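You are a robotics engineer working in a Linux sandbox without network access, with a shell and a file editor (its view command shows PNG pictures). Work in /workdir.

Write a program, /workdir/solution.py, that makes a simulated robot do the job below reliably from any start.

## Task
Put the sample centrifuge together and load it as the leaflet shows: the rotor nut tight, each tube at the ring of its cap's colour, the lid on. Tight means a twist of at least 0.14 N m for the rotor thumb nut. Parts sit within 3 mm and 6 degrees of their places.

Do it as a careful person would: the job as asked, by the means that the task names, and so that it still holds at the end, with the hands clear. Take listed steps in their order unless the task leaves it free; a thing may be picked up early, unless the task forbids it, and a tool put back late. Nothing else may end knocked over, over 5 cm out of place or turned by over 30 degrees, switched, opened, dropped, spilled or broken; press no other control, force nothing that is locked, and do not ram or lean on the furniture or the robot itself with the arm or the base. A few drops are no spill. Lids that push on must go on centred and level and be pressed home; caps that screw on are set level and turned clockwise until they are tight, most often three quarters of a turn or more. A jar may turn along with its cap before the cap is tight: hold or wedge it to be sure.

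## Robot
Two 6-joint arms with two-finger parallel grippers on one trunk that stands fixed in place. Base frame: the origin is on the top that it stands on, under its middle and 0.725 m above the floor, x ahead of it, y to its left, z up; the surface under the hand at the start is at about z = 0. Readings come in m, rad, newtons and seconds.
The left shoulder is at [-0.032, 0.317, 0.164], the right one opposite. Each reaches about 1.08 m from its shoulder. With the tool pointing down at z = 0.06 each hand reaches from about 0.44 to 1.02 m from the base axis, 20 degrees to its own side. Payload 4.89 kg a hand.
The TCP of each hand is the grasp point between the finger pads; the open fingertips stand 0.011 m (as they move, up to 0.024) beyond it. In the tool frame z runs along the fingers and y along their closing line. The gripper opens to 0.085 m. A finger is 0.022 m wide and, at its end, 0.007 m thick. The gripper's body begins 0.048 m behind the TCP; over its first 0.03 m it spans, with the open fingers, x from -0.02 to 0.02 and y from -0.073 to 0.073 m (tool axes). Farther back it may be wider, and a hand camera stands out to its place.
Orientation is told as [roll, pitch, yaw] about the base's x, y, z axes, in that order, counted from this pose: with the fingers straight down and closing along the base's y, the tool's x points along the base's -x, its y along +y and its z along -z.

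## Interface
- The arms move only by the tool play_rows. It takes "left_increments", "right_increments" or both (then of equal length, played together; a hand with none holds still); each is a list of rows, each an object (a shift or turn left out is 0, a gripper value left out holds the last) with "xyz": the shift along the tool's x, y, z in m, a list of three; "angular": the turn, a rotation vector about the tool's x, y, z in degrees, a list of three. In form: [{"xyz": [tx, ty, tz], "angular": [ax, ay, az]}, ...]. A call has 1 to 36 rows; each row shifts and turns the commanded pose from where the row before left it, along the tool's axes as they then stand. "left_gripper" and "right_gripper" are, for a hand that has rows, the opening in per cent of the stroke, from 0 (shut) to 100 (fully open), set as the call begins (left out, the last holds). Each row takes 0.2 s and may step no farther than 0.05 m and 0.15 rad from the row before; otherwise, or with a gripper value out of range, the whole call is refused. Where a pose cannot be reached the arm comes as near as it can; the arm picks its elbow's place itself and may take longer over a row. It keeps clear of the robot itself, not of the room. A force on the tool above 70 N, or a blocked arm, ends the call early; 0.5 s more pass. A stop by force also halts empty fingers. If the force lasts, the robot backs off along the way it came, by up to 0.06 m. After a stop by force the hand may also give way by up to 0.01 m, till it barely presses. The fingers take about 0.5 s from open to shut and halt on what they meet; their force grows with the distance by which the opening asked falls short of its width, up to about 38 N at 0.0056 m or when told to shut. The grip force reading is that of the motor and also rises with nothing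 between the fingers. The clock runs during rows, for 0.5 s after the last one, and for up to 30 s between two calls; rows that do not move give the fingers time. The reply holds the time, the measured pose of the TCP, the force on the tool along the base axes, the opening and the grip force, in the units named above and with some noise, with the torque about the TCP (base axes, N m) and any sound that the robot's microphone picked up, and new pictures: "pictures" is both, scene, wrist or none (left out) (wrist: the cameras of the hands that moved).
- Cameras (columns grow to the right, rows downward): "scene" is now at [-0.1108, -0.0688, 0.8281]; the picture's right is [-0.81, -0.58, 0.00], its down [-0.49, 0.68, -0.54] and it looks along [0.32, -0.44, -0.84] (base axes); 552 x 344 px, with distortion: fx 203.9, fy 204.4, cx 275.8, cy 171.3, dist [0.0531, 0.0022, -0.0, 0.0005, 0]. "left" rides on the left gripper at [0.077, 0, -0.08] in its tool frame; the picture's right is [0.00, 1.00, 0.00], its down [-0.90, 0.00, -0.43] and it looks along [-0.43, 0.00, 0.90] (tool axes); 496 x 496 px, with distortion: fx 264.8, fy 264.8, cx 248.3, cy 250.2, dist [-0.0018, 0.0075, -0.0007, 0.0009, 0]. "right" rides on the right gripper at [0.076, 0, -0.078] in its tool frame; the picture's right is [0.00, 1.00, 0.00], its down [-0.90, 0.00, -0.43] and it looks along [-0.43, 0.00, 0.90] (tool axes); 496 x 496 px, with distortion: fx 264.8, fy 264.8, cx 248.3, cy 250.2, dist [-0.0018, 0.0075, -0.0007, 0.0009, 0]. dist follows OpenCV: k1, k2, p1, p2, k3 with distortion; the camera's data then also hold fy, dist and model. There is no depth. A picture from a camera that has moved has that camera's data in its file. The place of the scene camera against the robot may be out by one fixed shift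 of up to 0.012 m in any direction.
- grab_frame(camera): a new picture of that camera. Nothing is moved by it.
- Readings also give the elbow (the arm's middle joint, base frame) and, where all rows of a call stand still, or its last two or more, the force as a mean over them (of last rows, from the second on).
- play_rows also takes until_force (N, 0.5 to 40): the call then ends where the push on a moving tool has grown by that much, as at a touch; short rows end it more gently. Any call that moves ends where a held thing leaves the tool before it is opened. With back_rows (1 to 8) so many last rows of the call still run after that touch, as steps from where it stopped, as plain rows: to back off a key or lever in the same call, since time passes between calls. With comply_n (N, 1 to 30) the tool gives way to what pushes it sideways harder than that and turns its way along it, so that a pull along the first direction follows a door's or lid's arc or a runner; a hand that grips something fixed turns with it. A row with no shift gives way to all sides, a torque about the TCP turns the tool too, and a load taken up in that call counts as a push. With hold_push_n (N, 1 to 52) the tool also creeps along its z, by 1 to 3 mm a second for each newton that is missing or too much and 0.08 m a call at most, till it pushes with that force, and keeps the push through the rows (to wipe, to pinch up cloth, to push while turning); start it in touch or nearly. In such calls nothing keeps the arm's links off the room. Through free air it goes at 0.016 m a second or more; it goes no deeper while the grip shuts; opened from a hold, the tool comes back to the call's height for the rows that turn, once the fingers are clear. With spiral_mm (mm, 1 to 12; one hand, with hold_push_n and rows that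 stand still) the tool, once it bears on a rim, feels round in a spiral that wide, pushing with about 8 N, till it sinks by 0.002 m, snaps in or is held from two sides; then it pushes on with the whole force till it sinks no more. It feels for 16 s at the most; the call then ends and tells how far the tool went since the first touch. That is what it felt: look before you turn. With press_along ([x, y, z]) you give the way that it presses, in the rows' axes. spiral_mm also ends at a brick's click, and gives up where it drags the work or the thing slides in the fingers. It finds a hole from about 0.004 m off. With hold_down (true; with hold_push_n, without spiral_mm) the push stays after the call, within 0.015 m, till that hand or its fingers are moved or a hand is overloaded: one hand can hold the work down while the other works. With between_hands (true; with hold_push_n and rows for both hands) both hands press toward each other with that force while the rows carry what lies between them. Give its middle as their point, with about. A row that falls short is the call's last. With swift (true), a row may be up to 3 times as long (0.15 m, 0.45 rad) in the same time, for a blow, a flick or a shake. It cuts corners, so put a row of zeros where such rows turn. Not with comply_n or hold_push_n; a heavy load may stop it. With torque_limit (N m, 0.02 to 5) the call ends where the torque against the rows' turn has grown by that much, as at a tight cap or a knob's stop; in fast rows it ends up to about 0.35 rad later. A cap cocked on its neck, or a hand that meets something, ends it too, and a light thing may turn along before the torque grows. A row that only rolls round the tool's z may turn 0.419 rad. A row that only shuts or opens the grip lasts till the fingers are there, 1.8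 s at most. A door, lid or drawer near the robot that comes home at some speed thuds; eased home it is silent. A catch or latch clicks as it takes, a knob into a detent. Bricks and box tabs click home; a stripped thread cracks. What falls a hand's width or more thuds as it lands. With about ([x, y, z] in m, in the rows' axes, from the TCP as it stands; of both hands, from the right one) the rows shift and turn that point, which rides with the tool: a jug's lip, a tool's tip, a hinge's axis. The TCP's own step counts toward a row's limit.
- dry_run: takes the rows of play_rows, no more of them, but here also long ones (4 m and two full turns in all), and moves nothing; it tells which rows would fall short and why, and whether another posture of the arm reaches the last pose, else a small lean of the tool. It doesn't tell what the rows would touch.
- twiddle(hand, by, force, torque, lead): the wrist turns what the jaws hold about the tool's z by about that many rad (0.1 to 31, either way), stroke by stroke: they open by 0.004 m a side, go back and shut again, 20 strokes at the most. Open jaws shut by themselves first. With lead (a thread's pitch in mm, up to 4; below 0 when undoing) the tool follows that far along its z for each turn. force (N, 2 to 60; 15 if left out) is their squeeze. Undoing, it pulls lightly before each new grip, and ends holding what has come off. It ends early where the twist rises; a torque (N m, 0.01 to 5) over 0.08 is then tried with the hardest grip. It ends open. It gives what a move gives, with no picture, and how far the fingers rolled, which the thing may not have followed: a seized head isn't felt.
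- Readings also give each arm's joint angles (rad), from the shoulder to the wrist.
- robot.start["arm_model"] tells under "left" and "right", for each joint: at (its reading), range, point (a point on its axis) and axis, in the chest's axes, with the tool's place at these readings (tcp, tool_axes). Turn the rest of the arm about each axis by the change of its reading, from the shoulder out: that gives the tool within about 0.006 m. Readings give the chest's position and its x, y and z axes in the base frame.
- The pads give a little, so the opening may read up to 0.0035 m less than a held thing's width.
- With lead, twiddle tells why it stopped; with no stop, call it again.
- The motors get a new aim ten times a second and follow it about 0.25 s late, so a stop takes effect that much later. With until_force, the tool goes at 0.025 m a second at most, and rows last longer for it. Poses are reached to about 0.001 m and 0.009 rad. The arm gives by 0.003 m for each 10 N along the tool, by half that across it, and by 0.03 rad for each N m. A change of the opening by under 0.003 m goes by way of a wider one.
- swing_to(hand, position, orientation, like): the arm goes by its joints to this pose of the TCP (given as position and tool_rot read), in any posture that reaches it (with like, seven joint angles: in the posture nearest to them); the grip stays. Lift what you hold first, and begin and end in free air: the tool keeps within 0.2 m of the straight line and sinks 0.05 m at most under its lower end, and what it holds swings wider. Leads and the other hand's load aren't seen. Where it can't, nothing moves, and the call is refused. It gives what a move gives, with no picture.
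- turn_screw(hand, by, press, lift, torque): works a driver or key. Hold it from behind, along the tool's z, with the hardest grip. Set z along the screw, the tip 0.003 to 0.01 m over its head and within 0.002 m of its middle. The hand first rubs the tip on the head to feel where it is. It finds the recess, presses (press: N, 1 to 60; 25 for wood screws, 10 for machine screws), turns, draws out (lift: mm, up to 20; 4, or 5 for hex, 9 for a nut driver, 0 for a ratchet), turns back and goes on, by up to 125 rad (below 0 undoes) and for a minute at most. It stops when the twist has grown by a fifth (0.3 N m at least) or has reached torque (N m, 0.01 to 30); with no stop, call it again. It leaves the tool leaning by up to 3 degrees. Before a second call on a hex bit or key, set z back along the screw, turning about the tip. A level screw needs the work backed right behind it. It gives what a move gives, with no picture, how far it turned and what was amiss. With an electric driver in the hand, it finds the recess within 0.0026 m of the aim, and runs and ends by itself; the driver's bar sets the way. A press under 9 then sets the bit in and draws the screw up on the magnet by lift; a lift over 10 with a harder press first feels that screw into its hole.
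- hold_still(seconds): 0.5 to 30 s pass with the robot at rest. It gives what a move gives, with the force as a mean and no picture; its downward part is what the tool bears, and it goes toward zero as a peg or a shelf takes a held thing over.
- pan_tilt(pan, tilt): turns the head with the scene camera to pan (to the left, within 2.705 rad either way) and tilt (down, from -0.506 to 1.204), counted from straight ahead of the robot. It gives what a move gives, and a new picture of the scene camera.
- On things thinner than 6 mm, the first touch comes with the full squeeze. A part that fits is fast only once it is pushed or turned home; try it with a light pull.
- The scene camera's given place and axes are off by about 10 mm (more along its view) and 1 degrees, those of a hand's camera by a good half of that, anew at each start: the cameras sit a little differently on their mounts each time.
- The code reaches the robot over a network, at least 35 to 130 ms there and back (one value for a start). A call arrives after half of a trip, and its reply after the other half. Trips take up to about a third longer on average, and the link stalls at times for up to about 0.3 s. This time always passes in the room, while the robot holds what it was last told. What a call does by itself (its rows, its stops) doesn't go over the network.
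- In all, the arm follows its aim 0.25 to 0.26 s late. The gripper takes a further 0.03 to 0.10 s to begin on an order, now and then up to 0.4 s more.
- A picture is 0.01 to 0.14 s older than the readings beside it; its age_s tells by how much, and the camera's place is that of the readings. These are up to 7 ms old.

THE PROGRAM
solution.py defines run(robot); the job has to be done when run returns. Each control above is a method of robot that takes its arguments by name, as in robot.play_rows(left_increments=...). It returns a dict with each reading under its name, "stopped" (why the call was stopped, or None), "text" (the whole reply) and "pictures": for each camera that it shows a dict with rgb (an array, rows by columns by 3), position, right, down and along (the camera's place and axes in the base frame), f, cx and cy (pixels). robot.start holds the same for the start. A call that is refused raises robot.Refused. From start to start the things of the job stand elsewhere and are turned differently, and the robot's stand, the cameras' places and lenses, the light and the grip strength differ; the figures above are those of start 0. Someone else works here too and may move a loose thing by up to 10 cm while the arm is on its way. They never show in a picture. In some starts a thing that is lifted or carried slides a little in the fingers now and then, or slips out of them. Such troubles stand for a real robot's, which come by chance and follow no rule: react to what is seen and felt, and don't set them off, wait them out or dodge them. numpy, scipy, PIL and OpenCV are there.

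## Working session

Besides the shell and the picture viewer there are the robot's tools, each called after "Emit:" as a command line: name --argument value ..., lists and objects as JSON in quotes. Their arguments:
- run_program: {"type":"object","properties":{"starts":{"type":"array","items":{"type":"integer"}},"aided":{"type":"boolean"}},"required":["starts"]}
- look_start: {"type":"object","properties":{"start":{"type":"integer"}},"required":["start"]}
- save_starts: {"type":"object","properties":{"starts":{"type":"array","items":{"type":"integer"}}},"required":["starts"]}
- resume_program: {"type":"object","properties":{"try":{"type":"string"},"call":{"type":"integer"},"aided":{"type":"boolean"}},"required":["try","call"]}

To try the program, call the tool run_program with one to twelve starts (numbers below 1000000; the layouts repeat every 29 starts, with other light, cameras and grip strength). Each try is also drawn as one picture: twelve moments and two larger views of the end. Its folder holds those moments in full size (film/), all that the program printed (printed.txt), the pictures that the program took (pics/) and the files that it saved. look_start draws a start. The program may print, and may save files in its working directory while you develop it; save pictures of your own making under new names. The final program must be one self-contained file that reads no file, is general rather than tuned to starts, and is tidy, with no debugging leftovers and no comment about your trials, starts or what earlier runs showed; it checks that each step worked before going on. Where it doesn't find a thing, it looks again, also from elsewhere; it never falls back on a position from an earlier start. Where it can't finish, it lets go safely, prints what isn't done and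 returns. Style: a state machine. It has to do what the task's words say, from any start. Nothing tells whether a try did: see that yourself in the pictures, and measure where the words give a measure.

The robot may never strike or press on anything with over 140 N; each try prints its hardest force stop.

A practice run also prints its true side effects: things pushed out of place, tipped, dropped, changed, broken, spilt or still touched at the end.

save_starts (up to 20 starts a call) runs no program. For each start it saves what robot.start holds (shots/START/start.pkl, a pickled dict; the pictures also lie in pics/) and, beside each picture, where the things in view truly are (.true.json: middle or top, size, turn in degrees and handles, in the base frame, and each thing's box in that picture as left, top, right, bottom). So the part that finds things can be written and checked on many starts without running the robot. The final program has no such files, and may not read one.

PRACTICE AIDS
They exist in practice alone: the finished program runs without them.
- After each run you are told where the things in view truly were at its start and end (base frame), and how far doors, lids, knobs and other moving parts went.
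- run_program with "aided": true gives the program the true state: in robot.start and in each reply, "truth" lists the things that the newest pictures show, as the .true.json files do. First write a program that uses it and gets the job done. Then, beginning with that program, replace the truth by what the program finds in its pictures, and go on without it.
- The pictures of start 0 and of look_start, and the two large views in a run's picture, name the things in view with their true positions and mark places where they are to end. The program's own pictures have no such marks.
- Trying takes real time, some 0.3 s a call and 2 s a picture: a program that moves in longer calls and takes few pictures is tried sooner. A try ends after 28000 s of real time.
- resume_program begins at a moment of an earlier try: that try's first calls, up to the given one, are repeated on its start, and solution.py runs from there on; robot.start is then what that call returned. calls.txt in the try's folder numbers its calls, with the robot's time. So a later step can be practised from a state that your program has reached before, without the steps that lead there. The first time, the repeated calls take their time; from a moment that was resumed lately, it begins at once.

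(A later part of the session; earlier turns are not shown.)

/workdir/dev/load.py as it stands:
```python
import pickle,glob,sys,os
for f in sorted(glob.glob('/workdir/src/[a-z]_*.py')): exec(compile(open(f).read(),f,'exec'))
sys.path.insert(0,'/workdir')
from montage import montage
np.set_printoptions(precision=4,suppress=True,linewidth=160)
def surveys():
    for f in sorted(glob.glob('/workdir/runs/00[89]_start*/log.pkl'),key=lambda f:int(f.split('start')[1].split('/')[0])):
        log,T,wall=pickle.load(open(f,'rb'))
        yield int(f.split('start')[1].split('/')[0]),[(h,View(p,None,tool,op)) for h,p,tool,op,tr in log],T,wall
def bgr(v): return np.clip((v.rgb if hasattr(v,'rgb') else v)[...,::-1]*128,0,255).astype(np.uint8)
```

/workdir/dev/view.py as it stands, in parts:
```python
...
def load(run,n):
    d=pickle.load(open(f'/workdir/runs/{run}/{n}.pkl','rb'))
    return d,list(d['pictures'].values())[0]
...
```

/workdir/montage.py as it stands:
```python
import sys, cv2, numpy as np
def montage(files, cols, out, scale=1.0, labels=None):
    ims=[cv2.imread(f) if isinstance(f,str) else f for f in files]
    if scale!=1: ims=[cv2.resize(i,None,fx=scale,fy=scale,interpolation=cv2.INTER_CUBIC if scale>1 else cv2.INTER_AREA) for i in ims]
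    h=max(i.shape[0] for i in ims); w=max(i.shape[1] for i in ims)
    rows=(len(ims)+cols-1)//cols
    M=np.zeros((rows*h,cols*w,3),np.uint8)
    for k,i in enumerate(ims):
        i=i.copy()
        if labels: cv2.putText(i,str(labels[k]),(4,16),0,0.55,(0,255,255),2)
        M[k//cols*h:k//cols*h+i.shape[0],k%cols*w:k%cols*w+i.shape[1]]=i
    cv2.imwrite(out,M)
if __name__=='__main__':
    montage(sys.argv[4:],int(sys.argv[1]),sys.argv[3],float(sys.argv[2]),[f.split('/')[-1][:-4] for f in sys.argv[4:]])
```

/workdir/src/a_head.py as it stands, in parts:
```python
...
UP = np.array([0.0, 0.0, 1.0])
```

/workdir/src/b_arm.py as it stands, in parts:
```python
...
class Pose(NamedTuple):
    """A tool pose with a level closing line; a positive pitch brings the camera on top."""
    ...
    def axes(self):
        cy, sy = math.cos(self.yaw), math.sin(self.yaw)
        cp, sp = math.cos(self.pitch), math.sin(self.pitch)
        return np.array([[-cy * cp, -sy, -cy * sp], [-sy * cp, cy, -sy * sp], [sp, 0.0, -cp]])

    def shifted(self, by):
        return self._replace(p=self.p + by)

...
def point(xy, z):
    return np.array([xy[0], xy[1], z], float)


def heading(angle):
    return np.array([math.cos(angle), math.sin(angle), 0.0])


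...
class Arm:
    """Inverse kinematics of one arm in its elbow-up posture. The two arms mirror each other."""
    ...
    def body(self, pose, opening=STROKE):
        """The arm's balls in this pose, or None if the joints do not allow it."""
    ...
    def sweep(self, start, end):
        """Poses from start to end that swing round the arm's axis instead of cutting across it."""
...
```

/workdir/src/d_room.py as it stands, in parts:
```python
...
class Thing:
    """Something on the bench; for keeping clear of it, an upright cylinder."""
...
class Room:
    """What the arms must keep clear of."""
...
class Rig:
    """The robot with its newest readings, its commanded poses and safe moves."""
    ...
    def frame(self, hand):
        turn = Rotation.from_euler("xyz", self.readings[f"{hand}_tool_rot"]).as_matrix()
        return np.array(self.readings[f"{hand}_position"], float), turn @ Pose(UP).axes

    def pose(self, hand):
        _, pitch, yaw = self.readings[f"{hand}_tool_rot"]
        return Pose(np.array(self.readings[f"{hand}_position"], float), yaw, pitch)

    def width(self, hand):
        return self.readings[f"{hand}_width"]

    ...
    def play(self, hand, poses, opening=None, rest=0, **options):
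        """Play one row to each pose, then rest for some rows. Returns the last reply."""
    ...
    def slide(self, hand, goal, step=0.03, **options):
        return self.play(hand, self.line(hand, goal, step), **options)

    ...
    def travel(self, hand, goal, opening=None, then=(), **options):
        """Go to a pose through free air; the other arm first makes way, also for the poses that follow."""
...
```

```bash
cd /workdir && cat > dev/t3.py <<'E'
from load import *
log,T,wall=pickle.load(open('/workdir/runs/009_start1/log.pkl','rb'))
print(wall)
for (n,c),t in T.items(): print(n,c)
st=pickle.load(open('/workdir/shots/1/start.pkl','rb'))
arm=Arm('right',st['arm_model']['right'])
for h,p,tool,op,tr in log:
    o,a=tool
    yaw=math.atan2(-a[0,1],a[1,1]); pitch=math.atan2(a[2,0],-a[2,2])
    if h=='right':
        b=arm.body(Pose(o,yaw,pitch))
        print(h,o,round(yaw,2),round(pitch,2),'housing',b.shoulder[3],'elbow',b.shoulder[-1], b.links[3])
E
cd dev && python3 t3.py; cd ..; python3 montage.py 2 1 m.png runs/009_start1/film/09_79s.png runs/009_start1/film/10_93s.png runs/010_start1/pics/000_scene.png
```

```text
-0.9960000000000007
rotor (0.16, -0.209, 0.013)
clamp washer (0.179, -0.346, 0.005)
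steel bucket (0.359, -0.851, 0.032)
red capped tube (0.356, -0.705, 0.056)
steel bucket (0.143, -0.533, 0.032)
blue capped tube (0.387, -0.586, 0.056)
steel bucket (0.165, -0.85, 0.032)
yellow capped tube (0.377, -0.625, 0.056)
steel bucket (0.466, -0.688, 0.032)
red capped tube (0.336, -0.784, 0.056)
steel bucket (0.485, -0.583, 0.032)
blue capped tube (0.367, -0.665, 0.056)
steel bucket (0.486, -0.801, 0.032)
yellow capped tube (0.346, -0.744, 0.056)
dome lid (0.438, -0.203, 0.05)
rotor thumb nut (0.284, -0.085, 0.008)
tube holder (0.361, -0.685, 0.021)
blue filter (0.265, 0.048, 0.009)
purple filter (0.325, 0.048, 0.009)
red filter (0.265, 0.104, 0.009)
white filter (0.325, 0.104, 0.009)
green filter (0.265, 0.16, 0.009)
yellow filter (0.325, 0.16, 0.009)
centrifuge base (0.331, -0.44, 0.077)
teal filter (0.385, 0.104, 0.009)
right [ 0.32   -0.7003  0.2887] 1.57 0.25 housing [ 0.2013 -0.3493  0.164   0.061 ] elbow [ 0.1061 -0.2037  0.5523  0.052 ] [ 0.1142 -0.1997  0.5523  0.058 ]
right [ 0.2192 -0.0993  0.2918] 0.0 0.25 housing [-0.0317 -0.2913  0.164   0.061 ] elbow [-0.1214 -0.3798  0.5704  0.052 ] [-0.1266 -0.3725  0.5704  0.058 ]
right [ 0.321  -0.6001  0.2907] -1.57 0.25 housing [ 0.2029 -0.3527  0.164   0.061 ] elbow [ 0.116  -0.2151  0.5571  0.052 ] [ 0.1242 -0.2113  0.5571  0.058 ]
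right [ 0.219  -0.6986  0.2898] -0.0 0.25 housing [ 0.2118 -0.3763  0.164   0.061 ] elbow [ 0.1477 -0.2257  0.5567  0.052 ] [ 0.1564 -0.2232  0.5567  0.058 ]
right [ 0.4197 -0.6996  0.2896] -3.14 0.26 housing [ 0.1998 -0.3464  0.164   0.061 ] elbow [ 0.1359 -0.268   0.5773  0.052 ] [ 0.1439 -0.2638  0.5773  0.058 ]
right [ 0.1487 -0.2118  0.1074] -2.88 0.2 housing [-0.0325 -0.2919  0.164   0.061 ] elbow [-0.2846 -0.4986  0.4374  0.052 ] [-0.2899 -0.4913  0.4374  0.058 ]
right [ 0.2215 -0.2723  0.1837] 2.36 -0.2 housing [ 0.0771 -0.2629  0.164   0.061 ] elbow [-0.2313 -0.2495  0.4568  0.052 ] [-0.2303 -0.2405  0.4568  0.058 ]
right [ 0.1474 -0.1663  0.0989] 1.83 0.55 housing [-0.0784 -0.3437  0.164   0.061 ] elbow [-0.0822 -0.3922  0.5867  0.052 ] [-0.0901 -0.3878  0.5867  0.058 ]
right [ 0.2027 -0.1978  0.0983] 0.26 0.55 housing [-0.0007 -0.2741  0.164   0.061 ] elbow [-0.0501 -0.3163  0.5845  0.052 ] [-0.0536 -0.308   0.5845  0.058 ]
right [ 0.1453 -0.1841  0.1044] -1.05 -0.2 housing [-0.06   -0.3172  0.164   0.061 ] elbow [-0.1672 -0.4732  0.545   0.052 ] [-0.1741 -0.4674  0.545   0.058 ]
```

View /workdir/m.png

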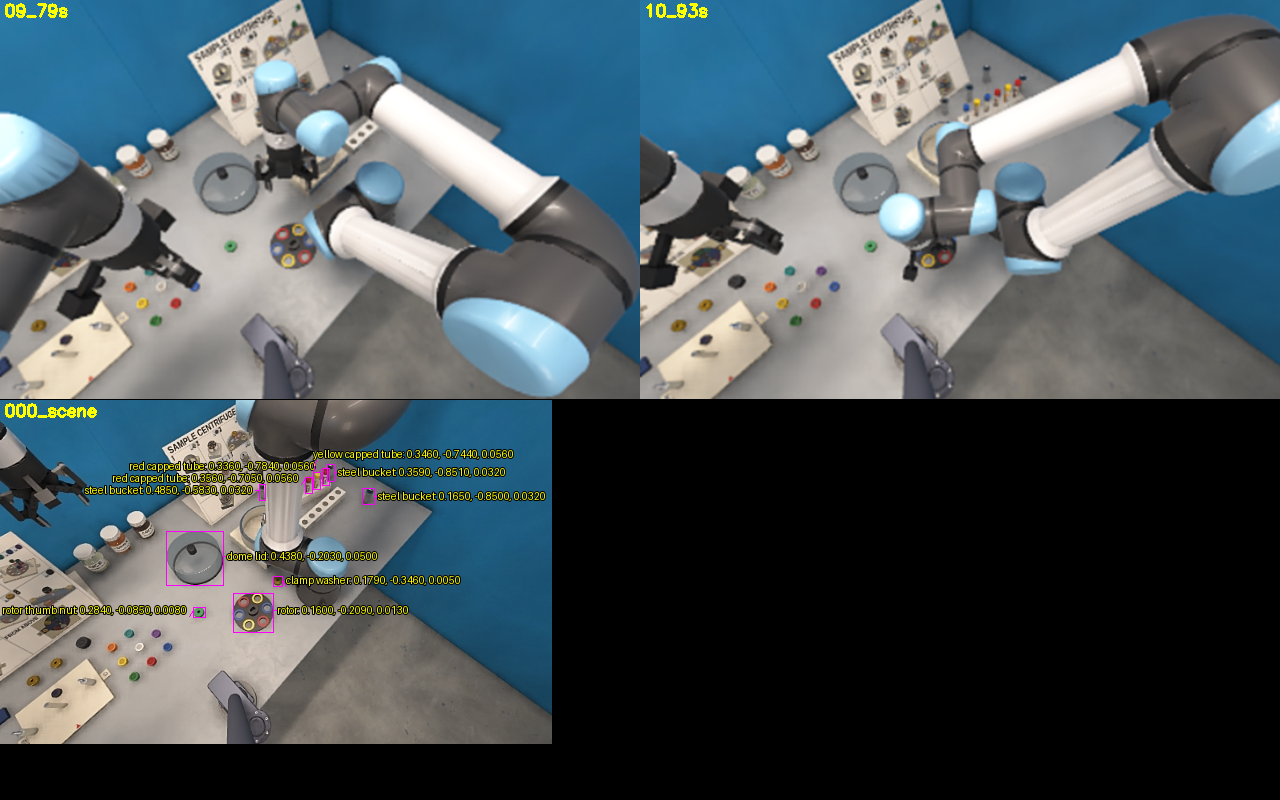

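```bash
cd /workdir && python3 montage.py 2 1 m.png runs/009_start1/film/05_42s.png runs/009_start1/film/06_57s.png runs/009_start1/film/07_62s.png runs/009_start1/film/08_74s.png; cat runs/009_start1/calls.txt | head -5; python3 -c "
import pickle
st=pickle.load(open('/workdir/shots/1/start.pkl','rb'))
print(st['arm_model']['right'])"
```

```text
1 7.1 s play_rows
2 11.7 s play_rows
3 15.6 s play_rows
4 17.3 s play_rows
5 22.1 s play_rows
{'at': [-1.24198, 0.00698, 0.0, 1.39714, 1.40429, 1.5708, -1.2418], 'range': [[-2.96706, 2.96706], [-1.65806, 1.95477], [0.0, 0.0], [0.03491, 2.86234], [-1.15192, 4.76475], [-2.96706, 2.96706], [-3.05433, 3.05433]], 'point': [[0.06, -0.42, 0.0], [0.1906, -0.3754, 0.0], [0.1906, -0.3754, 0.0], [0.0676, -0.4205, 0.425], [0.1924, -0.7864, 0.4901], [0.3126, -0.7454, 0.4901], [0.3449, -0.84, 0.3901]], 'axis': [[0.0, 0.0, 1.0], [0.9464, 0.323, 0.0], [0.0, 0.0, 0.0], [0.9464, 0.323, 0.0], [-0.9464, -0.323, 0.0], [-0.323, 0.9464, -0.0001], [0.0001, -0.0001, -1.0]], 'slides': [False, False, False, False, False, False, False], 'tcp': [0.3449, -0.84, 0.248], 'tool_axes': [[-1.0, 0.0001, -0.0001], [0.0001, 1.0, -0.0001], [0.0001, -0.0001, -1.0]]}
```

View /workdir/m.png

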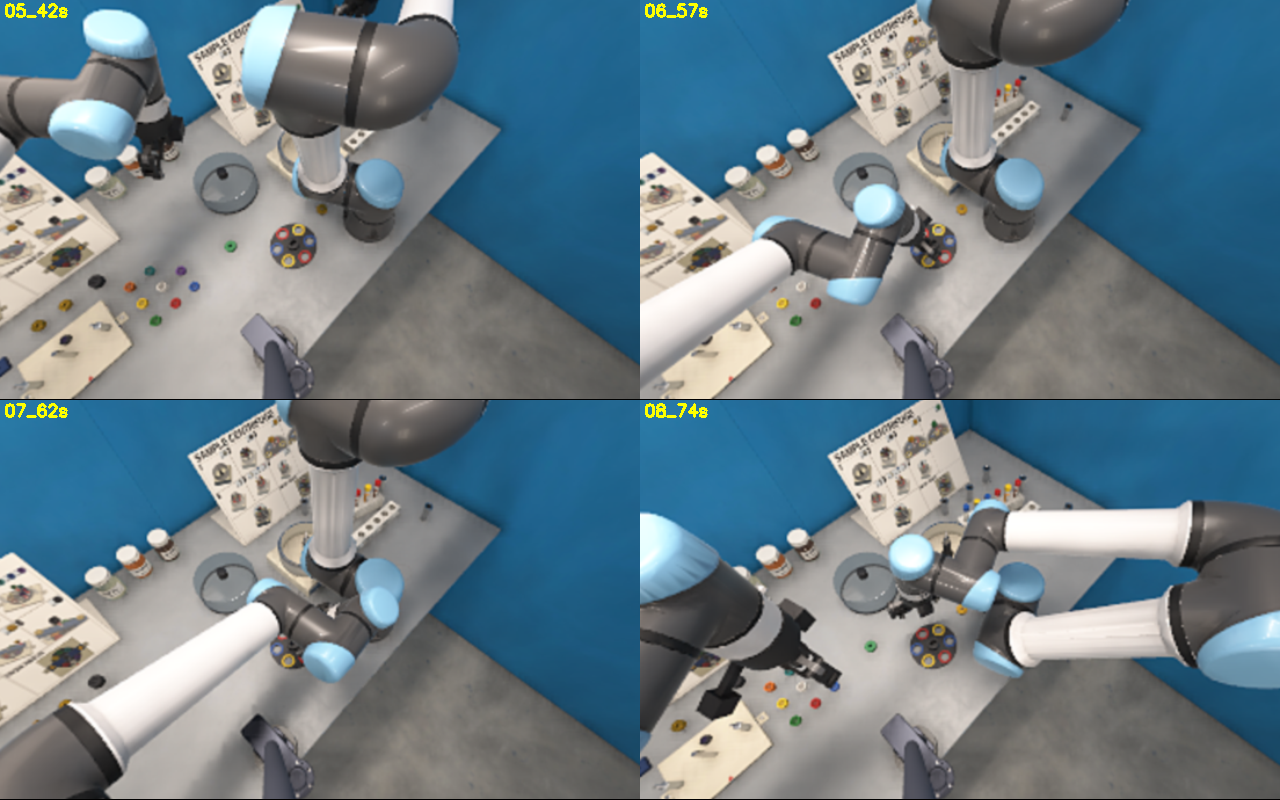

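```bash
cd /workdir && cat > solution.py <<'E'
def run(robot):
    s=robot.start
    print(s['stopped'], s['right_joint angles'], s['right_position'], s['right_tool_rot'], s['right_elbow'])
E
cat > dev/t4.py <<'E'
import json,glob,numpy as np
for s in range(29):
    T={}
    for f in glob.glob(f'/workdir/shots/{s}/pics/*.true.json'):
        d=json.load(open(f))
        d=d if isinstance(d,list) else d['things']
        for t in d: T[(t['name'],tuple(t.get('centre',t.get('top',()))))]=t
    base=[c for n,c in T if n=='centrifuge base']
    bf=[c for n,c in T if n=='blue filter']
    bh=[c for n,c in T if n=='bucket holder']
    b=base[0][:2] if base else (None if not bf else (round(bf[0][0]+.065,3),round(bf[0][1]-.488,3)))
    if b is None and bh: b=(round(bh[0][0]+.065,3),round(bh[0][1]+.25,3))
    print(s,b,bool(base),'|',' '.join(f"{n.split()[-1][:3]}({c[0]:.2f},{c[1]:.2f})" for n,c in T if n in('rotor','dome lid','clamp washer','rotor thumb nut','steel bucket')))
E
python3 dev/t4.py
```

```text
0 None False | rot(0.22,-0.32) was(0.10,-0.30) buc(0.29,-0.81) buc(0.18,-0.56) buc(0.48,-0.75) buc(0.09,-0.83) buc(0.20,-0.86) buc(0.16,-0.65) lid(0.50,-0.21) nut(0.23,-0.12)
1 None False | rot(0.16,-0.21) was(0.18,-0.35) buc(0.36,-0.85) buc(0.14,-0.53) buc(0.17,-0.85) buc(0.47,-0.69) buc(0.48,-0.58) buc(0.49,-0.80) lid(0.44,-0.20) nut(0.28,-0.09)
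2 (0.33, -0.04) True | rot(0.29,0.20) was(0.07,0.20) buc(0.46,-0.41) buc(0.30,-0.53) buc(0.43,-0.20) buc(0.11,-0.06) lid(0.51,0.22) nut(0.21,0.38)
3 None False | rot(0.17,0.23) buc(0.09,-0.00) buc(0.37,-0.23) buc(0.20,-0.30) buc(0.20,-0.18) buc(0.41,-0.37) buc(0.22,-0.40) lid(0.39,0.27) nut(0.17,0.37)
4 None False | rot(0.14,-0.27) was(0.27,-0.11) buc(0.51,-0.85) buc(0.31,-0.74) buc(0.16,-0.68) buc(0.09,-0.76) lid(0.48,-0.17) nut(0.30,-0.03)
5 None False | rot(0.05,0.15) was(0.23,0.23) buc(0.41,-0.03) buc(0.41,-0.31) buc(0.13,-0.02) buc(0.14,-0.09) buc(0.39,-0.23) lid(0.44,0.28) nut(0.20,0.29)
6 None False | rot(0.25,0.23) was(0.16,-0.08) buc(0.29,-0.46) buc(0.46,-0.08) buc(0.47,-0.32) buc(0.15,-0.17) buc(0.43,-0.40) buc(0.20,-0.27) lid(0.48,0.24) nut(0.40,0.38)
7 None False | rot(0.21,0.23) was(0.12,0.09) buc(0.12,-0.12) buc(0.42,-0.07) buc(0.46,-0.42) buc(0.05,-0.14) buc(0.42,-0.26) buc(0.40,-0.19) lid(0.46,0.26) nut(0.19,0.36)
8 None False | rot(0.18,0.23) was(0.33,0.41) buc(0.18,-0.32) buc(0.19,0.07) buc(0.45,-0.17) buc(0.12,-0.06) buc(0.46,-0.23) buc(0.41,-0.40) lid(0.54,0.26) nut(0.35,0.23)
9 None False | rot(0.19,-0.08) was(0.33,-0.18) buc(0.42,-0.51) buc(0.18,-0.51) buc(0.07,-0.65) buc(0.15,-0.29) buc(0.44,-0.61) buc(0.39,-0.81) lid(0.49,-0.05) nut(0.23,0.06)
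10 None False | rot(0.22,0.16) was(0.19,0.31) buc(0.13,-0.17) buc(0.47,-0.29) buc(0.46,-0.20) buc(0.47,-0.14) buc(0.45,-0.35) lid(0.51,0.26) nut(0.34,0.23)
11 None False | rot(0.30,-0.13) was(0.15,-0.06) buc(0.47,-0.40) buc(0.19,-0.31) buc(0.30,-0.76) buc(0.18,-0.54) lid(0.51,-0.11) nut(0.22,0.02)
12 None False | rot(0.29,0.16) was(0.24,0.35) buc(0.48,0.08) buc(0.46,-0.26) buc(0.46,-0.10) buc(0.33,-0.49) buc(0.49,-0.19) buc(0.50,-0.41) lid(0.51,0.21) nut(0.07,0.26)
13 None False | rot(0.19,0.23) was(0.20,0.36) buc(0.15,-0.29) buc(0.14,-0.07) buc(0.18,0.10) buc(0.46,-0.12) buc(0.41,-0.34) buc(0.45,-0.22) lid(0.45,0.33) nut(0.27,0.36)
14 None False | rot(0.21,0.16) was(0.09,0.30) buc(0.15,0.04) buc(0.35,-0.30) buc(0.42,-0.23) buc(0.29,-0.51) buc(0.47,-0.40) lid(0.43,0.20) nut(0.20,0.38)
15 None False | rot(0.20,0.17) was(0.24,0.39) buc(0.44,-0.26) buc(0.45,-0.20) buc(0.21,-0.45) buc(0.44,-0.42) buc(0.17,-0.37) buc(0.15,-0.09) lid(0.48,0.19) nut(0.33,0.32)
16 None False | rot(0.21,0.17) was(0.22,0.33) buc(0.16,-0.14) buc(0.54,-0.43) buc(0.43,-0.20) buc(0.10,-0.17) buc(0.18,-0.43) buc(0.44,-0.36) lid(0.48,0.21) nut(0.30,0.29)
17 None False | rot(0.06,0.15) was(0.24,0.21) buc(0.42,0.02) buc(0.10,-0.10) buc(0.39,-0.27) buc(0.39,-0.13) buc(0.14,-0.03) buc(0.10,-0.15) lid(0.46,0.25) nut(0.30,0.37)
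18 None False | rot(0.28,0.23) was(0.37,0.34) buc(0.46,-0.05) buc(0.47,0.02) buc(0.18,-0.26) buc(0.49,-0.19) buc(0.31,-0.27) buc(0.10,-0.05) lid(0.51,0.27) nut(0.30,0.34)
19 None False | rot(0.24,0.21) was(0.09,0.27) buc(0.08,0.04) buc(0.26,-0.22) buc(0.10,-0.14) buc(0.40,-0.27) buc(0.13,-0.02) buc(0.40,-0.16) lid(0.47,0.26) nut(0.25,0.34)
20 None False | rot(0.30,-0.29) was(0.51,-0.43) buc(0.15,-0.52) buc(0.20,-0.75) buc(0.15,-0.91) buc(0.22,-0.99) buc(0.13,-0.60) buc(0.54,-0.95) lid(0.52,-0.29) nut(0.37,-0.16)
21 None False | rot(0.26,0.10) was(0.12,0.19) buc(0.47,-0.37) buc(0.20,-0.27) buc(0.45,-0.49) buc(0.42,-0.28) lid(0.52,0.09) nut(0.34,0.25)
22 (0.33, -0.44) True | rot(0.28,-0.22) buc(0.49,-0.54) buc(0.41,-0.66) buc(0.44,-0.61) lid(0.53,-0.12) nut(0.30,-0.10)
23 (0.33, -0.54) False | rot(0.27,-0.27) was(0.29,-0.12) buc(0.37,-0.96) buc(0.09,-0.85) buc(0.17,-0.99) buc(0.08,-0.72) lid(0.49,-0.32) nut(0.50,-0.15)
24 None False | rot(0.19,0.16) was(0.21,0.30) buc(0.49,0.04) buc(0.14,-0.05) buc(0.32,0.10) buc(0.19,-0.01) buc(0.13,-0.09) buc(0.15,-0.22) lid(0.45,0.18) nut(0.52,0.32)
25 None False | rot(0.29,0.21) was(0.12,0.25) buc(0.17,0.10) buc(0.43,-0.30) buc(0.18,-0.24) buc(0.48,-0.02) buc(0.48,-0.26) lid(0.50,0.25) nut(0.23,0.34)
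26 None False | rot(0.17,0.21) was(0.18,0.34) buc(0.13,-0.20) buc(0.39,-0.23) buc(0.09,-0.26) buc(0.38,-0.29) buc(0.41,-0.41) buc(0.42,-0.10) lid(0.45,0.30) nut(0.29,0.29)
27 None False | rot(0.23,-0.32) was(0.11,-0.29) buc(0.14,-0.58) buc(0.13,-0.76) buc(0.14,-0.85) buc(0.17,-0.64) buc(0.20,-0.76) lid(0.44,-0.28) nut(0.23,-0.19)
28 None False | rot(0.17,0.17) was(0.16,0.37) buc(0.44,-0.44) buc(0.15,-0.04) buc(0.20,-0.17) buc(0.17,-0.10) buc(0.18,-0.23) buc(0.23,-0.45) lid(0.48,0.18) nut(0.48,0.33)
```

Emit:
resume_program --try "009_start1" --call 12

```text
start 1: the program ran to its end; ended at 52 s after 0 calls; force stops 0; side effects: spin base is still touched; picture: runs/011_start1/film.png
truly, at the start (base frame, m): rotor middle [0.16, -0.209, 0.013], turned 88.0 degrees; clamp washer middle [0.179, -0.346, 0.005], turned 96.0 degrees; steel bucket middle [0.359, -0.851, 0.032], turned 49.0 degrees; red capped tube middle [0.356, -0.705, 0.056], turned -105.0 degrees; steel bucket middle [0.143, -0.533, 0.032], turned -82.0 degrees; blue capped tube middle [0.387, -0.586, 0.056], turned -105.0 degrees; steel bucket middle [0.165, -0.85, 0.032], turned 26.0 degrees; yellow capped tube middle [0.377, -0.625, 0.056], turned -105.0 degrees; steel bucket middle [0.466, -0.688, 0.032], turned -84.0 degrees; red capped tube middle [0.336, -0.784, 0.056], turned -105.0 degrees; steel bucket middle [0.485, -0.583, 0.032], turned 53.0 degrees; blue capped tube middle [0.367, -0.665, 0.056], turned -105.0 degrees; steel bucket middle [0.486, -0.801, 0.032], turned -141.0 degrees; yellow capped tube middle [0.346, -0.744, 0.056], turned -105.0 degrees; dome lid middle [0.438, -0.203, 0.05], turned -89.0 degrees; rotor thumb nut middle [0.284, -0.085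, 0.008], turned -1.0 degrees
truly, at the end (base frame, m): rotor middle [0.16, -0.209, 0.013], turned 88.0 degrees; clamp washer middle [0.179, -0.346, 0.005], turned 96.0 degrees; steel bucket middle [0.359, -0.851, 0.032], turned 49.0 degrees; red capped tube middle [0.356, -0.705, 0.056], turned -105.0 degrees; steel bucket middle [0.165, -0.85, 0.032], turned 26.0 degrees; yellow capped tube middle [0.377, -0.625, 0.056], turned -105.0 degrees; steel bucket middle [0.466, -0.688, 0.032], turned -84.0 degrees; red capped tube middle [0.336, -0.784, 0.056], turned -105.0 degrees; steel bucket middle [0.485, -0.583, 0.032], turned 53.0 degrees; blue capped tube middle [0.367, -0.665, 0.056], turned -105.0 degrees; steel bucket middle [0.486, -0.801, 0.032], turned -141.0 degrees; yellow capped tube middle [0.346, -0.744, 0.056], turned -105.0 degrees; dome lid middle [0.438, -0.203, 0.05], turned -89.0 degrees; rotor thumb nut middle [0.284, -0.085, 0.008], turned -1.0 degrees; bucket holder middle [0.265, -0.69, 0.016], turned -90.0 degrees; blue filter middle [0.265, 0.048, 0.009], turned -90.0 degrees
stopped in row 7 (right hand): the arm was blocked (upper arm on something outside); the commanded pose is now the measured one [-1.456, -0.037, 0.0, 1.578, 1.541, 1.564, -0.272] [0.2496, -0.8776, 0.3593] [0.007, -0.004, -1.183] [0.0665, -0.403, 0.59]
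```

```bash
cd /workdir/dev && cat > t3.py <<'E'
from load import *
import json
for s,views,T,wall in surveys():
    b=[(c,t.get('size')) for (n,c),t in T.items() if n=='centrifuge base']
    bh=[c for (n,c),t in T.items() if n=='bucket holder']
    st=pickle.load(open(f'/workdir/shots/{s}/start.pkl','rb'))
    print(s,b,bh,round(wall,2),'q',st['right_joint angles'][:2],'bearing',round(np.degrees(st['right_joint angles'][0])+90,1),st['arm_model']['right']['point'][0])
for s in range(29):
    st=pickle.load(open(f'/workdir/shots/{s}/start.pkl','rb'))
    print(s,round(np.degrees(st['right_joint angles'][0])+90,1),end='; ')
E
python3 t3.py
```

```text
0 [((0.33, -0.54, 0.077), [0.19, 0.19, 0.154])] [] -1.1 q [-1.545, 0.026] bearing 1.5 [0.06, -0.42, 0.0]
1 [((0.331, -0.44, 0.077), [0.19, 0.19, 0.154])] [] -1.0 q [-1.243, 0.007] bearing 18.8 [0.06, -0.42, 0.0]
3 [((0.23, 0.01, 0.077), [0.19, 0.19, 0.154])] [] -0.55 q [0.009, -0.087] bearing 90.5 [0.06, -0.42, 0.0]
4 [((0.33, -0.44, 0.077), [0.19, 0.19, 0.154])] [(0.265, -0.69, 0.016)] -0.97 q [-0.592, -0.068] bearing 56.1 [0.06, -0.42, 0.0]
5 [((0.28, 0.01, 0.077), [0.19, 0.19, 0.154])] [] -0.55 q [-0.25, -0.37] bearing 75.7 [0.06, -0.42, 0.0]
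9 [((0.33, -0.34, 0.077), [0.19, 0.19, 0.154])] [] -0.88 q [-0.716, -0.202] bearing 49.0 [0.06, -0.42, 0.0]
11 [((0.33, -0.34, 0.077), [0.19, 0.19, 0.154])] [] -0.84 q [-0.55, -0.428] bearing 58.5 [0.06, -0.42, 0.0]
13 [] [] -0.54 q [0.072, 0.065] bearing 94.1 [0.06, -0.42, 0.0]
17 [] [] -0.54 q [-0.278, -0.382] bearing 74.1 [0.06, -0.42, 0.0]
19 [] [] -0.53 q [-0.192, -0.236] bearing 79.0 [0.06, -0.42, 0.0]
20 [((0.33, -0.54, 0.077), [0.19, 0.19, 0.154])] [(0.265, -0.79, 0.016)] -1.08 q [-1.545, -0.244] bearing 1.5 [0.06, -0.42, 0.0]
21 [((0.33, -0.14, 0.077), [0.19, 0.19, 0.154])] [(0.265, -0.39, 0.016)] -0.7 q [-0.569, -0.401] bearing 57.4 [0.06, -0.42, 0.0]
22 [((0.33, -0.44, 0.077), [0.19, 0.19, 0.154])] [] -0.92 q [-0.457, -0.346] bearing 63.8 [0.06, -0.42, 0.0]
23 [((0.33, -0.54, 0.077), [0.19, 0.19, 0.154])] [] -1.09 q [-1.545, 0.031] bearing 1.5 [0.06, -0.42, 0.0]
0 1.5; 1 18.8; 2 72.9; 3 90.5; 4 56.1; 5 75.7; 6 81.6; 7 83.1; 8 79.9; 9 49.0; 10 66.8; 11 58.5; 12 72.2; 13 94.1; 14 59.6; 15 70.9; 16 72.2; 17 74.1; 18 93.9; 19 79.0; 20 1.5; 21 57.4; 22 63.8; 23 1.5; 24 91.5; 25 80.4; 26 81.4; 27 1.6; 28 71.6; 
```

```bash
cd /workdir && cat > dev/p1.py <<'E'

def run(robot):
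    room=Room(); rig=Rig(robot,room); arm=rig.arms['right']
    room.wall=-2
    def at(hb,r,z):
        d=math.radians(hb-90)+math.asin(arm.OFFSET/r)
        return Pose(point(arm.foot+r*heading(d),z),d)
    for r,z in((0.3,0.3),(0.27,0.55)):
        p=rig.pose('right')
        rig.play('right',arm.sweep(p,at(45,r,z)))
        rep=rig.play('right',[at(hb,r,z) for hb in np.arange(45,-35,-.8)],rest=2,pictures='scene')
        q=rep['right_joint angles']
        print(r,z,rep['stopped'],'housing',round(math.degrees(q[0])+90,1),'lean',q[1])
E
cat src/{a_head,b_arm,c_view,d_room,f_scout}.py dev/p1.py > solution.py
```

```text
(no output)
```

Emit:
run_program --starts '[9,4,23]'

```text
start 9: the program ran to its end; ended at 50 s after 8 calls; force stops 0; side effects: none; picture: runs/012_start9/film.png
truly, at the start (base frame, m): rotor middle [0.188, -0.084, 0.013], turned -32.0 degrees; clamp washer middle [0.333, -0.176, 0.005], turned -122.0 degrees; steel bucket middle [0.416, -0.51, 0.032], turned 63.0 degrees; red capped tube middle [0.334, -0.604, 0.056], turned -94.0 degrees; steel bucket middle [0.18, -0.512, 0.032], turned 75.0 degrees; blue capped tube middle [0.344, -0.481, 0.056], turned -94.0 degrees; steel bucket middle [0.069, -0.652, 0.032], turned -110.0 degrees; yellow capped tube middle [0.341, -0.522, 0.056], turned -94.0 degrees; steel bucket middle [0.154, -0.288, 0.032], turned -50.0 degrees; red capped tube middle [0.328, -0.686, 0.056], turned -94.0 degrees; steel bucket middle [0.436, -0.613, 0.032], turned -97.0 degrees; blue capped tube middle [0.338, -0.563, 0.056], turned -94.0 degrees; steel bucket middle [0.393, -0.807, 0.032], turned 6.0 degrees; yellow capped tube middle [0.331, -0.645, 0.056], turned -94.0 degrees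; dome lid middle [0.495, -0.048, 0.05], turned -172.0 degrees; rotor thumb nut middle [0.23, 0.064, 0.008], turned 88.0 degrees
truly, at the end (base frame, m): rotor middle [0.188, -0.084, 0.013], turned -32.0 degrees; clamp washer middle [0.333, -0.176, 0.005], turned -122.0 degrees; steel bucket middle [0.416, -0.51, 0.032], turned 63.0 degrees; red capped tube middle [0.334, -0.604, 0.056], turned -94.0 degrees; blue capped tube middle [0.344, -0.481, 0.056], turned -94.0 degrees; steel bucket middle [0.069, -0.652, 0.032], turned -110.0 degrees; yellow capped tube middle [0.341, -0.522, 0.056], turned -94.0 degrees; steel bucket middle [0.154, -0.288, 0.032], turned -50.0 degrees; red capped tube middle [0.328, -0.686, 0.056], turned -94.0 degrees; steel bucket middle [0.436, -0.613, 0.032], turned -97.0 degrees; blue capped tube middle [0.338, -0.563, 0.056], turned -94.0 degrees; steel bucket middle [0.393, -0.807, 0.032], turned 6.0 degrees; yellow capped tube middle [0.331, -0.645, 0.056], turned -94.0 degrees; dome lid middle [0.495, -0.048, 0.05], turned -172.0 degrees; rotor thumb nut middle [0.23, 0.064, 0.008], turned 88.0 degrees
0.3 0.3 None housing -33.7 lean -0.545
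0.27 0.55 None housing -33.8 lean -0.408

start 4: the program ran to its end; ended at 27 s after 6 calls; force stops 0; side effects: spin base is still touched; picture: runs/012_start4/film.png
truly, at the start (base frame, m): rotor middle [0.144, -0.268, 0.013], turned 3.0 degrees; clamp washer middle [0.267, -0.112, 0.005], turned -145.0 degrees; steel bucket middle [0.508, -0.854, 0.032], turned -57.0 degrees; red capped tube middle [0.376, -0.723, 0.056], turned -89.0 degrees; blue capped tube middle [0.373, -0.6, 0.056], turned -89.0 degrees; steel bucket middle [0.314, -0.743, 0.032], turned 0.0 degrees; yellow capped tube middle [0.374, -0.641, 0.056], turned -89.0 degrees; steel bucket middle [0.161, -0.68, 0.032], turned 2.0 degrees; red capped tube middle [0.378, -0.805, 0.056], turned -89.0 degrees; blue capped tube middle [0.375, -0.682, 0.056], turned -89.0 degrees; steel bucket middle [0.088, -0.763, 0.032], turned -105.0 degrees; yellow capped tube middle [0.377, -0.764, 0.056], turned -89.0 degrees; dome lid middle [0.481, -0.166, 0.05], turned 104.0 degrees; rotor thumb nut middle [0.296, -0.03, 0.008], turned 173.0 degrees; centrifuge leaflet middle [0.605, -0.593, 0.133], turned -94.0 degrees; rice jar middle [0.68, 0.04, 0.048], turned -104.0 degrees
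truly, at the end (base frame, m): rotor middle [0.144, -0.268, 0.013], turned 3.0 degrees; clamp washer middle [0.267, -0.112, 0.005], turned -145.0 degrees; steel bucket middle [0.508, -0.854, 0.032], turned -57.0 degrees; red capped tube middle [0.376, -0.723, 0.056], turned -89.0 degrees; steel bucket middle [0.357, -0.894, 0.032], turned 67.0 degrees; blue capped tube middle [0.373, -0.6, 0.056], turned -89.0 degrees; steel bucket middle [0.314, -0.743, 0.032], turned 0.0 degrees; yellow capped tube middle [0.374, -0.641, 0.056], turned -89.0 degrees; steel bucket middle [0.161, -0.68, 0.032], turned 2.0 degrees; red capped tube middle [0.378, -0.805, 0.056], turned -89.0 degrees; steel bucket middle [0.297, -0.876, 0.032], turned 92.0 degrees; blue capped tube middle [0.375, -0.682, 0.056], turned -89.0 degrees; steel bucket middle [0.088, -0.763, 0.032], turned -105.0 degrees; yellow capped tube middle [0.377, -0.764, 0.056], turned -89.0 degrees; dome lid middle [0.481, -0.166, 0.05], turned 104.0 degrees; rotor thumb nut middle [0.296, -0.03, 0.008], turned 173.0 degrees
0.3 0.3 stopped in row 16 (right hand): the arm was blocked (upper arm on something outside); the commanded pose is now the measured one housing 6.2 lean -0.55
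0.27 0.55 stopped in row 15 (right hand): the arm was blocked (upper arm on something outside); the commanded pose is now the measured one housing 6.4 lean -0.424

start 23: the program ran to its end; ended at 52 s after 8 calls; force stops 0; side effects: none; picture: runs/012_start23/film.png
truly, at the start (base frame, m): rotor middle [0.267, -0.272, 0.013], turned -94.0 degrees; clamp washer middle [0.286, -0.115, 0.005], turned 35.0 degrees; red capped tube middle [0.343, -0.804, 0.056], turned -86.0 degrees; blue capped tube middle [0.334, -0.681, 0.056], turned -86.0 degrees; steel bucket middle [0.371, -0.962, 0.032], turned 157.0 degrees; yellow capped tube middle [0.337, -0.722, 0.056], turned -86.0 degrees; steel bucket middle [0.091, -0.85, 0.032], turned -169.0 degrees; red capped tube middle [0.349, -0.885, 0.056], turned -86.0 degrees; steel bucket middle [0.174, -0.99, 0.032], turned 86.0 degrees; blue capped tube middle [0.34, -0.763, 0.056], turned -86.0 degrees; steel bucket middle [0.078, -0.721, 0.032], turned -143.0 degrees; yellow capped tube middle [0.346, -0.844, 0.056], turned -86.0 degrees; dome lid middle [0.488, -0.32, 0.05], turned -101.0 degrees; rotor thumb nut middle [0.498, -0.151, 0.008], turned 134.0 degrees; bucket holder middle [0.265, -0.79, 0.016], turned -90.0 degrees; tube holder middle [0.341, -0.783, 0.021], turned -86.0 degrees
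truly, at the end (base frame, m): rotor middle [0.267, -0.272, 0.013], turned -94.0 degrees; clamp washer middle [0.286, -0.115, 0.005], turned 35.0 degrees; steel bucket middle [0.427, -0.724, 0.032], turned -115.0 degrees; red capped tube middle [0.343, -0.804, 0.056], turned -86.0 degrees; steel bucket middle [0.14, -0.559, 0.032], turned 85.0 degrees; blue capped tube middle [0.334, -0.681, 0.056], turned -86.0 degrees; steel bucket middle [0.371, -0.962, 0.032], turned 157.0 degrees; yellow capped tube middle [0.337, -0.722, 0.056], turned -86.0 degrees; steel bucket middle [0.091, -0.85, 0.032], turned -169.0 degrees; red capped tube middle [0.349, -0.885, 0.056], turned -86.0 degrees; steel bucket middle [0.174, -0.99, 0.032], turned 86.0 degrees; blue capped tube middle [0.34, -0.763, 0.056], turned -86.0 degrees; steel bucket middle [0.078, -0.721, 0.032], turned -143.0 degrees; yellow capped tube middle [0.346, -0.844, 0.056], turned -86.0 degrees; dome lid middle [0.488, -0.32, 0.05], turned -101.0 degrees; rotor thumb nut middle [0.498, -0.151, 0.008], turned 134.0 degrees
0.3 0.3 None housing -33.9 lean -0.546
0.27 0.55 None housing -33.4 lean -0.405
```

```bash
cd /workdir && cat > dev/truth.py <<'E'
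import json,glob,sys
def truth(s):
    T={}
    for f in glob.glob(f'/workdir/shots/{s}/pics/*.true.json'):
        d=json.load(open(f)); d=d if isinstance(d,list) else d['things']
        for t in d: T[(t['name'],tuple(t['centre']))]=t
    return T
if __name__=='__main__':
    for (n,c),t in truth(int(sys.argv[1])).items(): print(n,c,{k:v for k,v in t.items() if k not in('name','centre','box')})
E
python3 dev/truth.py 2 | cut -c1-200
```

```text
rotor (0.288, 0.197, 0.013) {'size': [0.132, 0.132, 0.026], 'yaw': -65.0, 'tilt': 0, 'foot_top_z': [0.0, 0.026]}
clamp washer (0.073, 0.195, 0.005) {'size': [0.032, 0.03, 0.009], 'yaw': -7.0, 'tilt': 0, 'foot_top_z': [0.0, 0.009]}
red capped tube (0.351, -0.329, 0.056) {'size': [0.02, 0.02, 0.1], 'yaw': -80.0, 'tilt': 0, 'foot_top_z': [0.006, 0.106]}
steel bucket (0.46, -0.414, 0.032) {'size': [0.028, 0.027, 0.063], 'yaw': 77.0, 'tilt': 0, 'foot_top_z': [0.0, 0.063]}
blue capped tube (0.331, -0.208, 0.056) {'size': [0.02, 0.02, 0.1], 'yaw': -80.0, 'tilt': 0, 'foot_top_z': [0.006, 0.106]}
steel bucket (0.297, -0.529, 0.032) {'size': [0.028, 0.027, 0.063], 'yaw': -165.0, 'tilt': 0, 'foot_top_z': [0.0, 0.063]}
yellow capped tube (0.338, -0.249, 0.056) {'size': [0.02, 0.02, 0.1], 'yaw': -80.0, 'tilt': 0, 'foot_top_z': [0.006, 0.106]}
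steel bucket (0.432, -0.204, 0.032) {'size': [0.028, 0.027, 0.063], 'yaw': 124.0, 'tilt': 0, 'foot_top_z': [0.0, 0.063]}
red capped tube (0.365, -0.41, 0.056) {'size': [0.02, 0.02, 0.1], 'yaw': -80.0, 'tilt': 0, 'foot_top_z': [0.006, 0.106]}
blue capped tube (0.345, -0.289, 0.056) {'size': [0.02, 0.02, 0.1], 'yaw': -80.0, 'tilt': 0, 'foot_top_z': [0.006, 0.106]}
steel bucket (0.11, -0.061, 0.032) {'size': [0.028, 0.027, 0.063], 'yaw': -90.0, 'tilt': 0, 'foot_top_z': [0.0, 0.063]}
yellow capped tube (0.358, -0.37, 0.056) {'size': [0.02, 0.02, 0.1], 'yaw': -80.0, 'tilt': 0, 'foot_top_z': [0.006, 0.106]}
dome lid (0.512, 0.222, 0.05) {'size': [0.177, 0.177, 0.1], 'yaw': -90.0, 'tilt': 0, 'foot_top_z': [0.0, 0.1]}
rotor thumb nut (0.213, 0.38, 0.008) {'size': [0.032, 0.03, 0.016], 'yaw': 34.0, 'tilt': 0, 'foot_top_z': [0.0, 0.016]}
centrifuge leaflet (0.581, -0.164, 0.133) {'size': [0.42, 0.193, 0.265], 'yaw': -89.0, 'tilt': 0, 'foot_top_z': [0.0, 0.265]}
centrifuge base (0.33, -0.04, 0.077) {'size': [0.19, 0.19, 0.154], 'yaw': -90.0, 'tilt': 0, 'foot_top_z': [0.0, 0.154]}
```

```bash
cd /workdir && cat > dev/h.py <<'E'

import pickle
np.set_printoptions(precision=4,suppress=True,linewidth=160)
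def P(x,y,z,yaw=0,pitch=0): return Pose(np.array([x,y,z],float),math.radians(yaw),math.radians(pitch))
class X:
    def __init__(s,robot,wall=-0.58):
        s.room=Room(); s.room.wall=wall; s.room.leaflet_foot=0.48; s.rig=Rig(robot,s.room); s.robot=robot
    def say(s,tag,h,rep,text=False):
        r=s.rig; p=r.pose(h)
        print(tag,p.p,'yaw %.1f pit %.1f'%(math.degrees(p.yaw),math.degrees(p.pitch)),'w',r.width(h),'F',rep[h+'_force'],'T',rep[h+'_ft_torque'],(rep['stopped'] or '')[:90])
        if text: print('   ',' | '.join(l for l in rep['text'].split('\n') if not l.startswith(('left_','right_','chest','head','time','truth')))[:600])
    def snap(s,name,h):
        rep=s.rig.play(h,[],rest=2,pictures='wrist')
        pickle.dump({'pictures':rep['pictures'],'tool':s.rig.frame(h),'w':s.rig.width(h),'truth':rep.get('truth')},open(name+'.pkl','wb'))
        cv2.imwrite(name+'.png',rep['pictures'][h]['rgb'][...,::-1])
        return rep
    def pick(s,h,g,w0,w1=0,up=0.1):
        r=s.rig
        r.travel(h,g.shifted(-0.08*g.axes[:,2]),w0)
        rep=r.slide(h,g,0.015,rest=2); s.say('at',h,rep)
        rep=r.play(h,[],w1,rest=4); s.say('shut',h,rep)
        rep=r.slide(h,g.shifted(up*UP),0.015,rest=3); s.say('up',h,rep)
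E
cat > dev/e1.py <<'E'
def run(robot):
    x=X(robot); r=x.rig; h='left'
    x.room.things+=[Thing('base',np.array([.33,-.04]),.09,.155),Thing('lid',np.array([.512,.222]),.09,.1)]
    x.pick(h,P(.288,.197,.033,-65),0.06,up=0.17)
    x.snap('rotor_held',h)
    r.travel(h,P(.33,-.04,.2,-90)); x.snap('rotor_above',h)
    rep=r.slide(h,P(.33,-.04,.13,-90),0.004,until_force=6); x.say('touch',h,rep,1)
    x.snap('rotor_touch',h)
    rep=r.play(h,[],rest=5,hold_push_n=10,spiral_mm=3); x.say('spiral',h,rep,1)
    x.snap('rotor_in',h)
E
cat > mk.sh <<'E'
#!/bin/bash
cd /workdir; cat src/[a-z]_*.py "$@" > solution.py
E
chmod +x mk.sh; ./mk.sh dev/h.py dev/e1.py
```

```text
(no output)
```

Emit:
run_program --starts '[2]' --aided true

```text
start 2: the program ran to its end; ended at 26 s after 11 calls; force stops 0; side effects: spin rotor is still touched; picture: runs/013_start2/film.png
truly, at the start (base frame, m): rotor middle [0.288, 0.197, 0.013], turned -65.0 degrees; clamp washer middle [0.073, 0.195, 0.005], turned -7.0 degrees; red capped tube middle [0.351, -0.329, 0.056], turned -80.0 degrees; steel bucket middle [0.46, -0.414, 0.032], turned 77.0 degrees; blue capped tube middle [0.331, -0.208, 0.056], turned -80.0 degrees; steel bucket middle [0.297, -0.529, 0.032], turned -165.0 degrees; yellow capped tube middle [0.338, -0.249, 0.056], turned -80.0 degrees; steel bucket middle [0.432, -0.204, 0.032], turned 124.0 degrees; red capped tube middle [0.365, -0.41, 0.056], turned -80.0 degrees; blue capped tube middle [0.345, -0.289, 0.056], turned -80.0 degrees; steel bucket middle [0.11, -0.061, 0.032], turned -90.0 degrees; yellow capped tube middle [0.358, -0.37, 0.056], turned -80.0 degrees; dome lid middle [0.512, 0.222, 0.05], turned -90.0 degrees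; rotor thumb nut middle [0.213, 0.38, 0.008], turned 34.0 degrees; centrifuge leaflet middle [0.581, -0.164, 0.133], turned -89.0 degrees; centrifuge base middle [0.33, -0.04, 0.077], turned -90.0 degrees
truly, at the end (base frame, m): rotor middle [0.33, -0.04, 0.116], turned -90.0 degrees; clamp washer middle [0.073, 0.195, 0.005], turned -7.0 degrees; red capped tube middle [0.351, -0.329, 0.056], turned -80.0 degrees; steel bucket middle [0.46, -0.414, 0.032], turned 77.0 degrees; blue capped tube middle [0.331, -0.208, 0.056], turned -80.0 degrees; steel bucket middle [0.297, -0.529, 0.032], turned -165.0 degrees; yellow capped tube middle [0.338, -0.249, 0.056], turned -80.0 degrees; steel bucket middle [0.432, -0.204, 0.032], turned 124.0 degrees; red capped tube middle [0.365, -0.41, 0.056], turned -80.0 degrees; steel bucket middle [0.189, -0.297, 0.032], turned -30.0 degrees; blue capped tube middle [0.345, -0.289, 0.056], turned -80.0 degrees; steel bucket middle [0.11, -0.061, 0.032], turned -90.0 degrees; yellow capped tube middle [0.358, -0.37, 0.056], turned -80.0 degrees; dome lid middle [0.512, 0.222, 0.05], turned -90.0 degrees; rotor thumb nut middle [0.213, 0.38, 0.008], turned 34.0 degrees; centrifuge base middle [0.33, -0.04, 0.077], turned -90.0 degrees
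at [0.2884 0.1975 0.0328] yaw -64.9 pit 0.0 w 0.0605 F [0.2, 0.1, 0.0] T [0.01, 0.01, -0.02] 
shut [0.2886 0.1975 0.033 ] yaw -64.9 pit 0.0 w 0.0339 F [0.4, 0.5, 0.4] T [0.01, -0.03, -0.03] 
up [0.2886 0.1971 0.2034] yaw -64.9 pit 0.0 w 0.0339 F [-0.1, -0.1, -1.0] T [0.01, -0.01, -0.05] 
touch [ 0.3298 -0.04    0.136 ] yaw -89.8 pit 0.0 w 0.0339 F [0.7, -0.1, 0.3] T [-0.04, 0.0, -0.03] stopped in row 18 (left hand): the force on the tool changed by as much as was asked; the 
    left joints allow a turn about the tool's z of: [2.269, -3.84] | stopped in row 18 (left hand): the force on the tool changed by as much as was asked; the commanded pose now lies on the row's line, as far along as the tool got
spiral [ 0.3308 -0.0396  0.1361] yaw -89.4 pit 0.0 w 0.0339 F [-0.2, -0.2, 0.9] T [-0.01, -0.03, 0.01] stopped in row 5 (left hand): it sank and bears again, or is held from two sides; the comm
    left joints allow a turn about the tool's z of: [2.269, -3.84] | the left tool went since the first touch: [0.0006, 0.0001, 0.0001] | stopped in row 5 (left hand): it sank and bears again, or is held from two sides; the commanded pose is now the measured one
```

```bash
cd /workdir && cat > dev/e1.py <<'E'
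def run(robot):
    x=X(robot); r=x.rig; h='left'
    x.room.things+=[Thing('base',np.array([.33,-.04]),.09,.155),Thing('lid',np.array([.512,.222]),.09,.1)]
    r.play(h,[],0.06,rest=3); r.slide(h,P(.33,-.04,.24,-90)); x.snap('rotor_on',h)
    h='right'
    x.pick(h,P(.073,.195,.025,0),0.06,up=0.17)
    x.snap('washer_held',h)
    r.travel(h,P(.33,-.04,.19,0)); x.snap('washer_above',h)
    rep=r.slide(h,P(.33,-.04,.145,0),0.004,until_force=4); x.say('touch',h,rep,1)
    x.snap('washer_touch',h)
    if r.pose(h).p[2]>0.157:
        rep=r.play(h,[],rest=5,hold_push_n=10,spiral_mm=3); x.say('spiral',h,rep,1)
    r.play(h,[],0.06,rest=3); r.slide(h,P(.33,-.04,.24,0)); x.snap('washer_on',h)
    x.pick(h,P(.213,.38,.026,90),0.06,up=0.17)
    x.snap('nut_held',h)
    r.travel(h,P(.33,-.04,.2,0)); x.snap('nut_above',h)
    rep=r.slide(h,P(.33,-.04,.155,0),0.004,until_force=4); x.say('touch',h,rep,1)
    x.snap('nut_touch',h)
E
./mk.sh dev/h.py dev/e1.py
```

```text
(no output)
```

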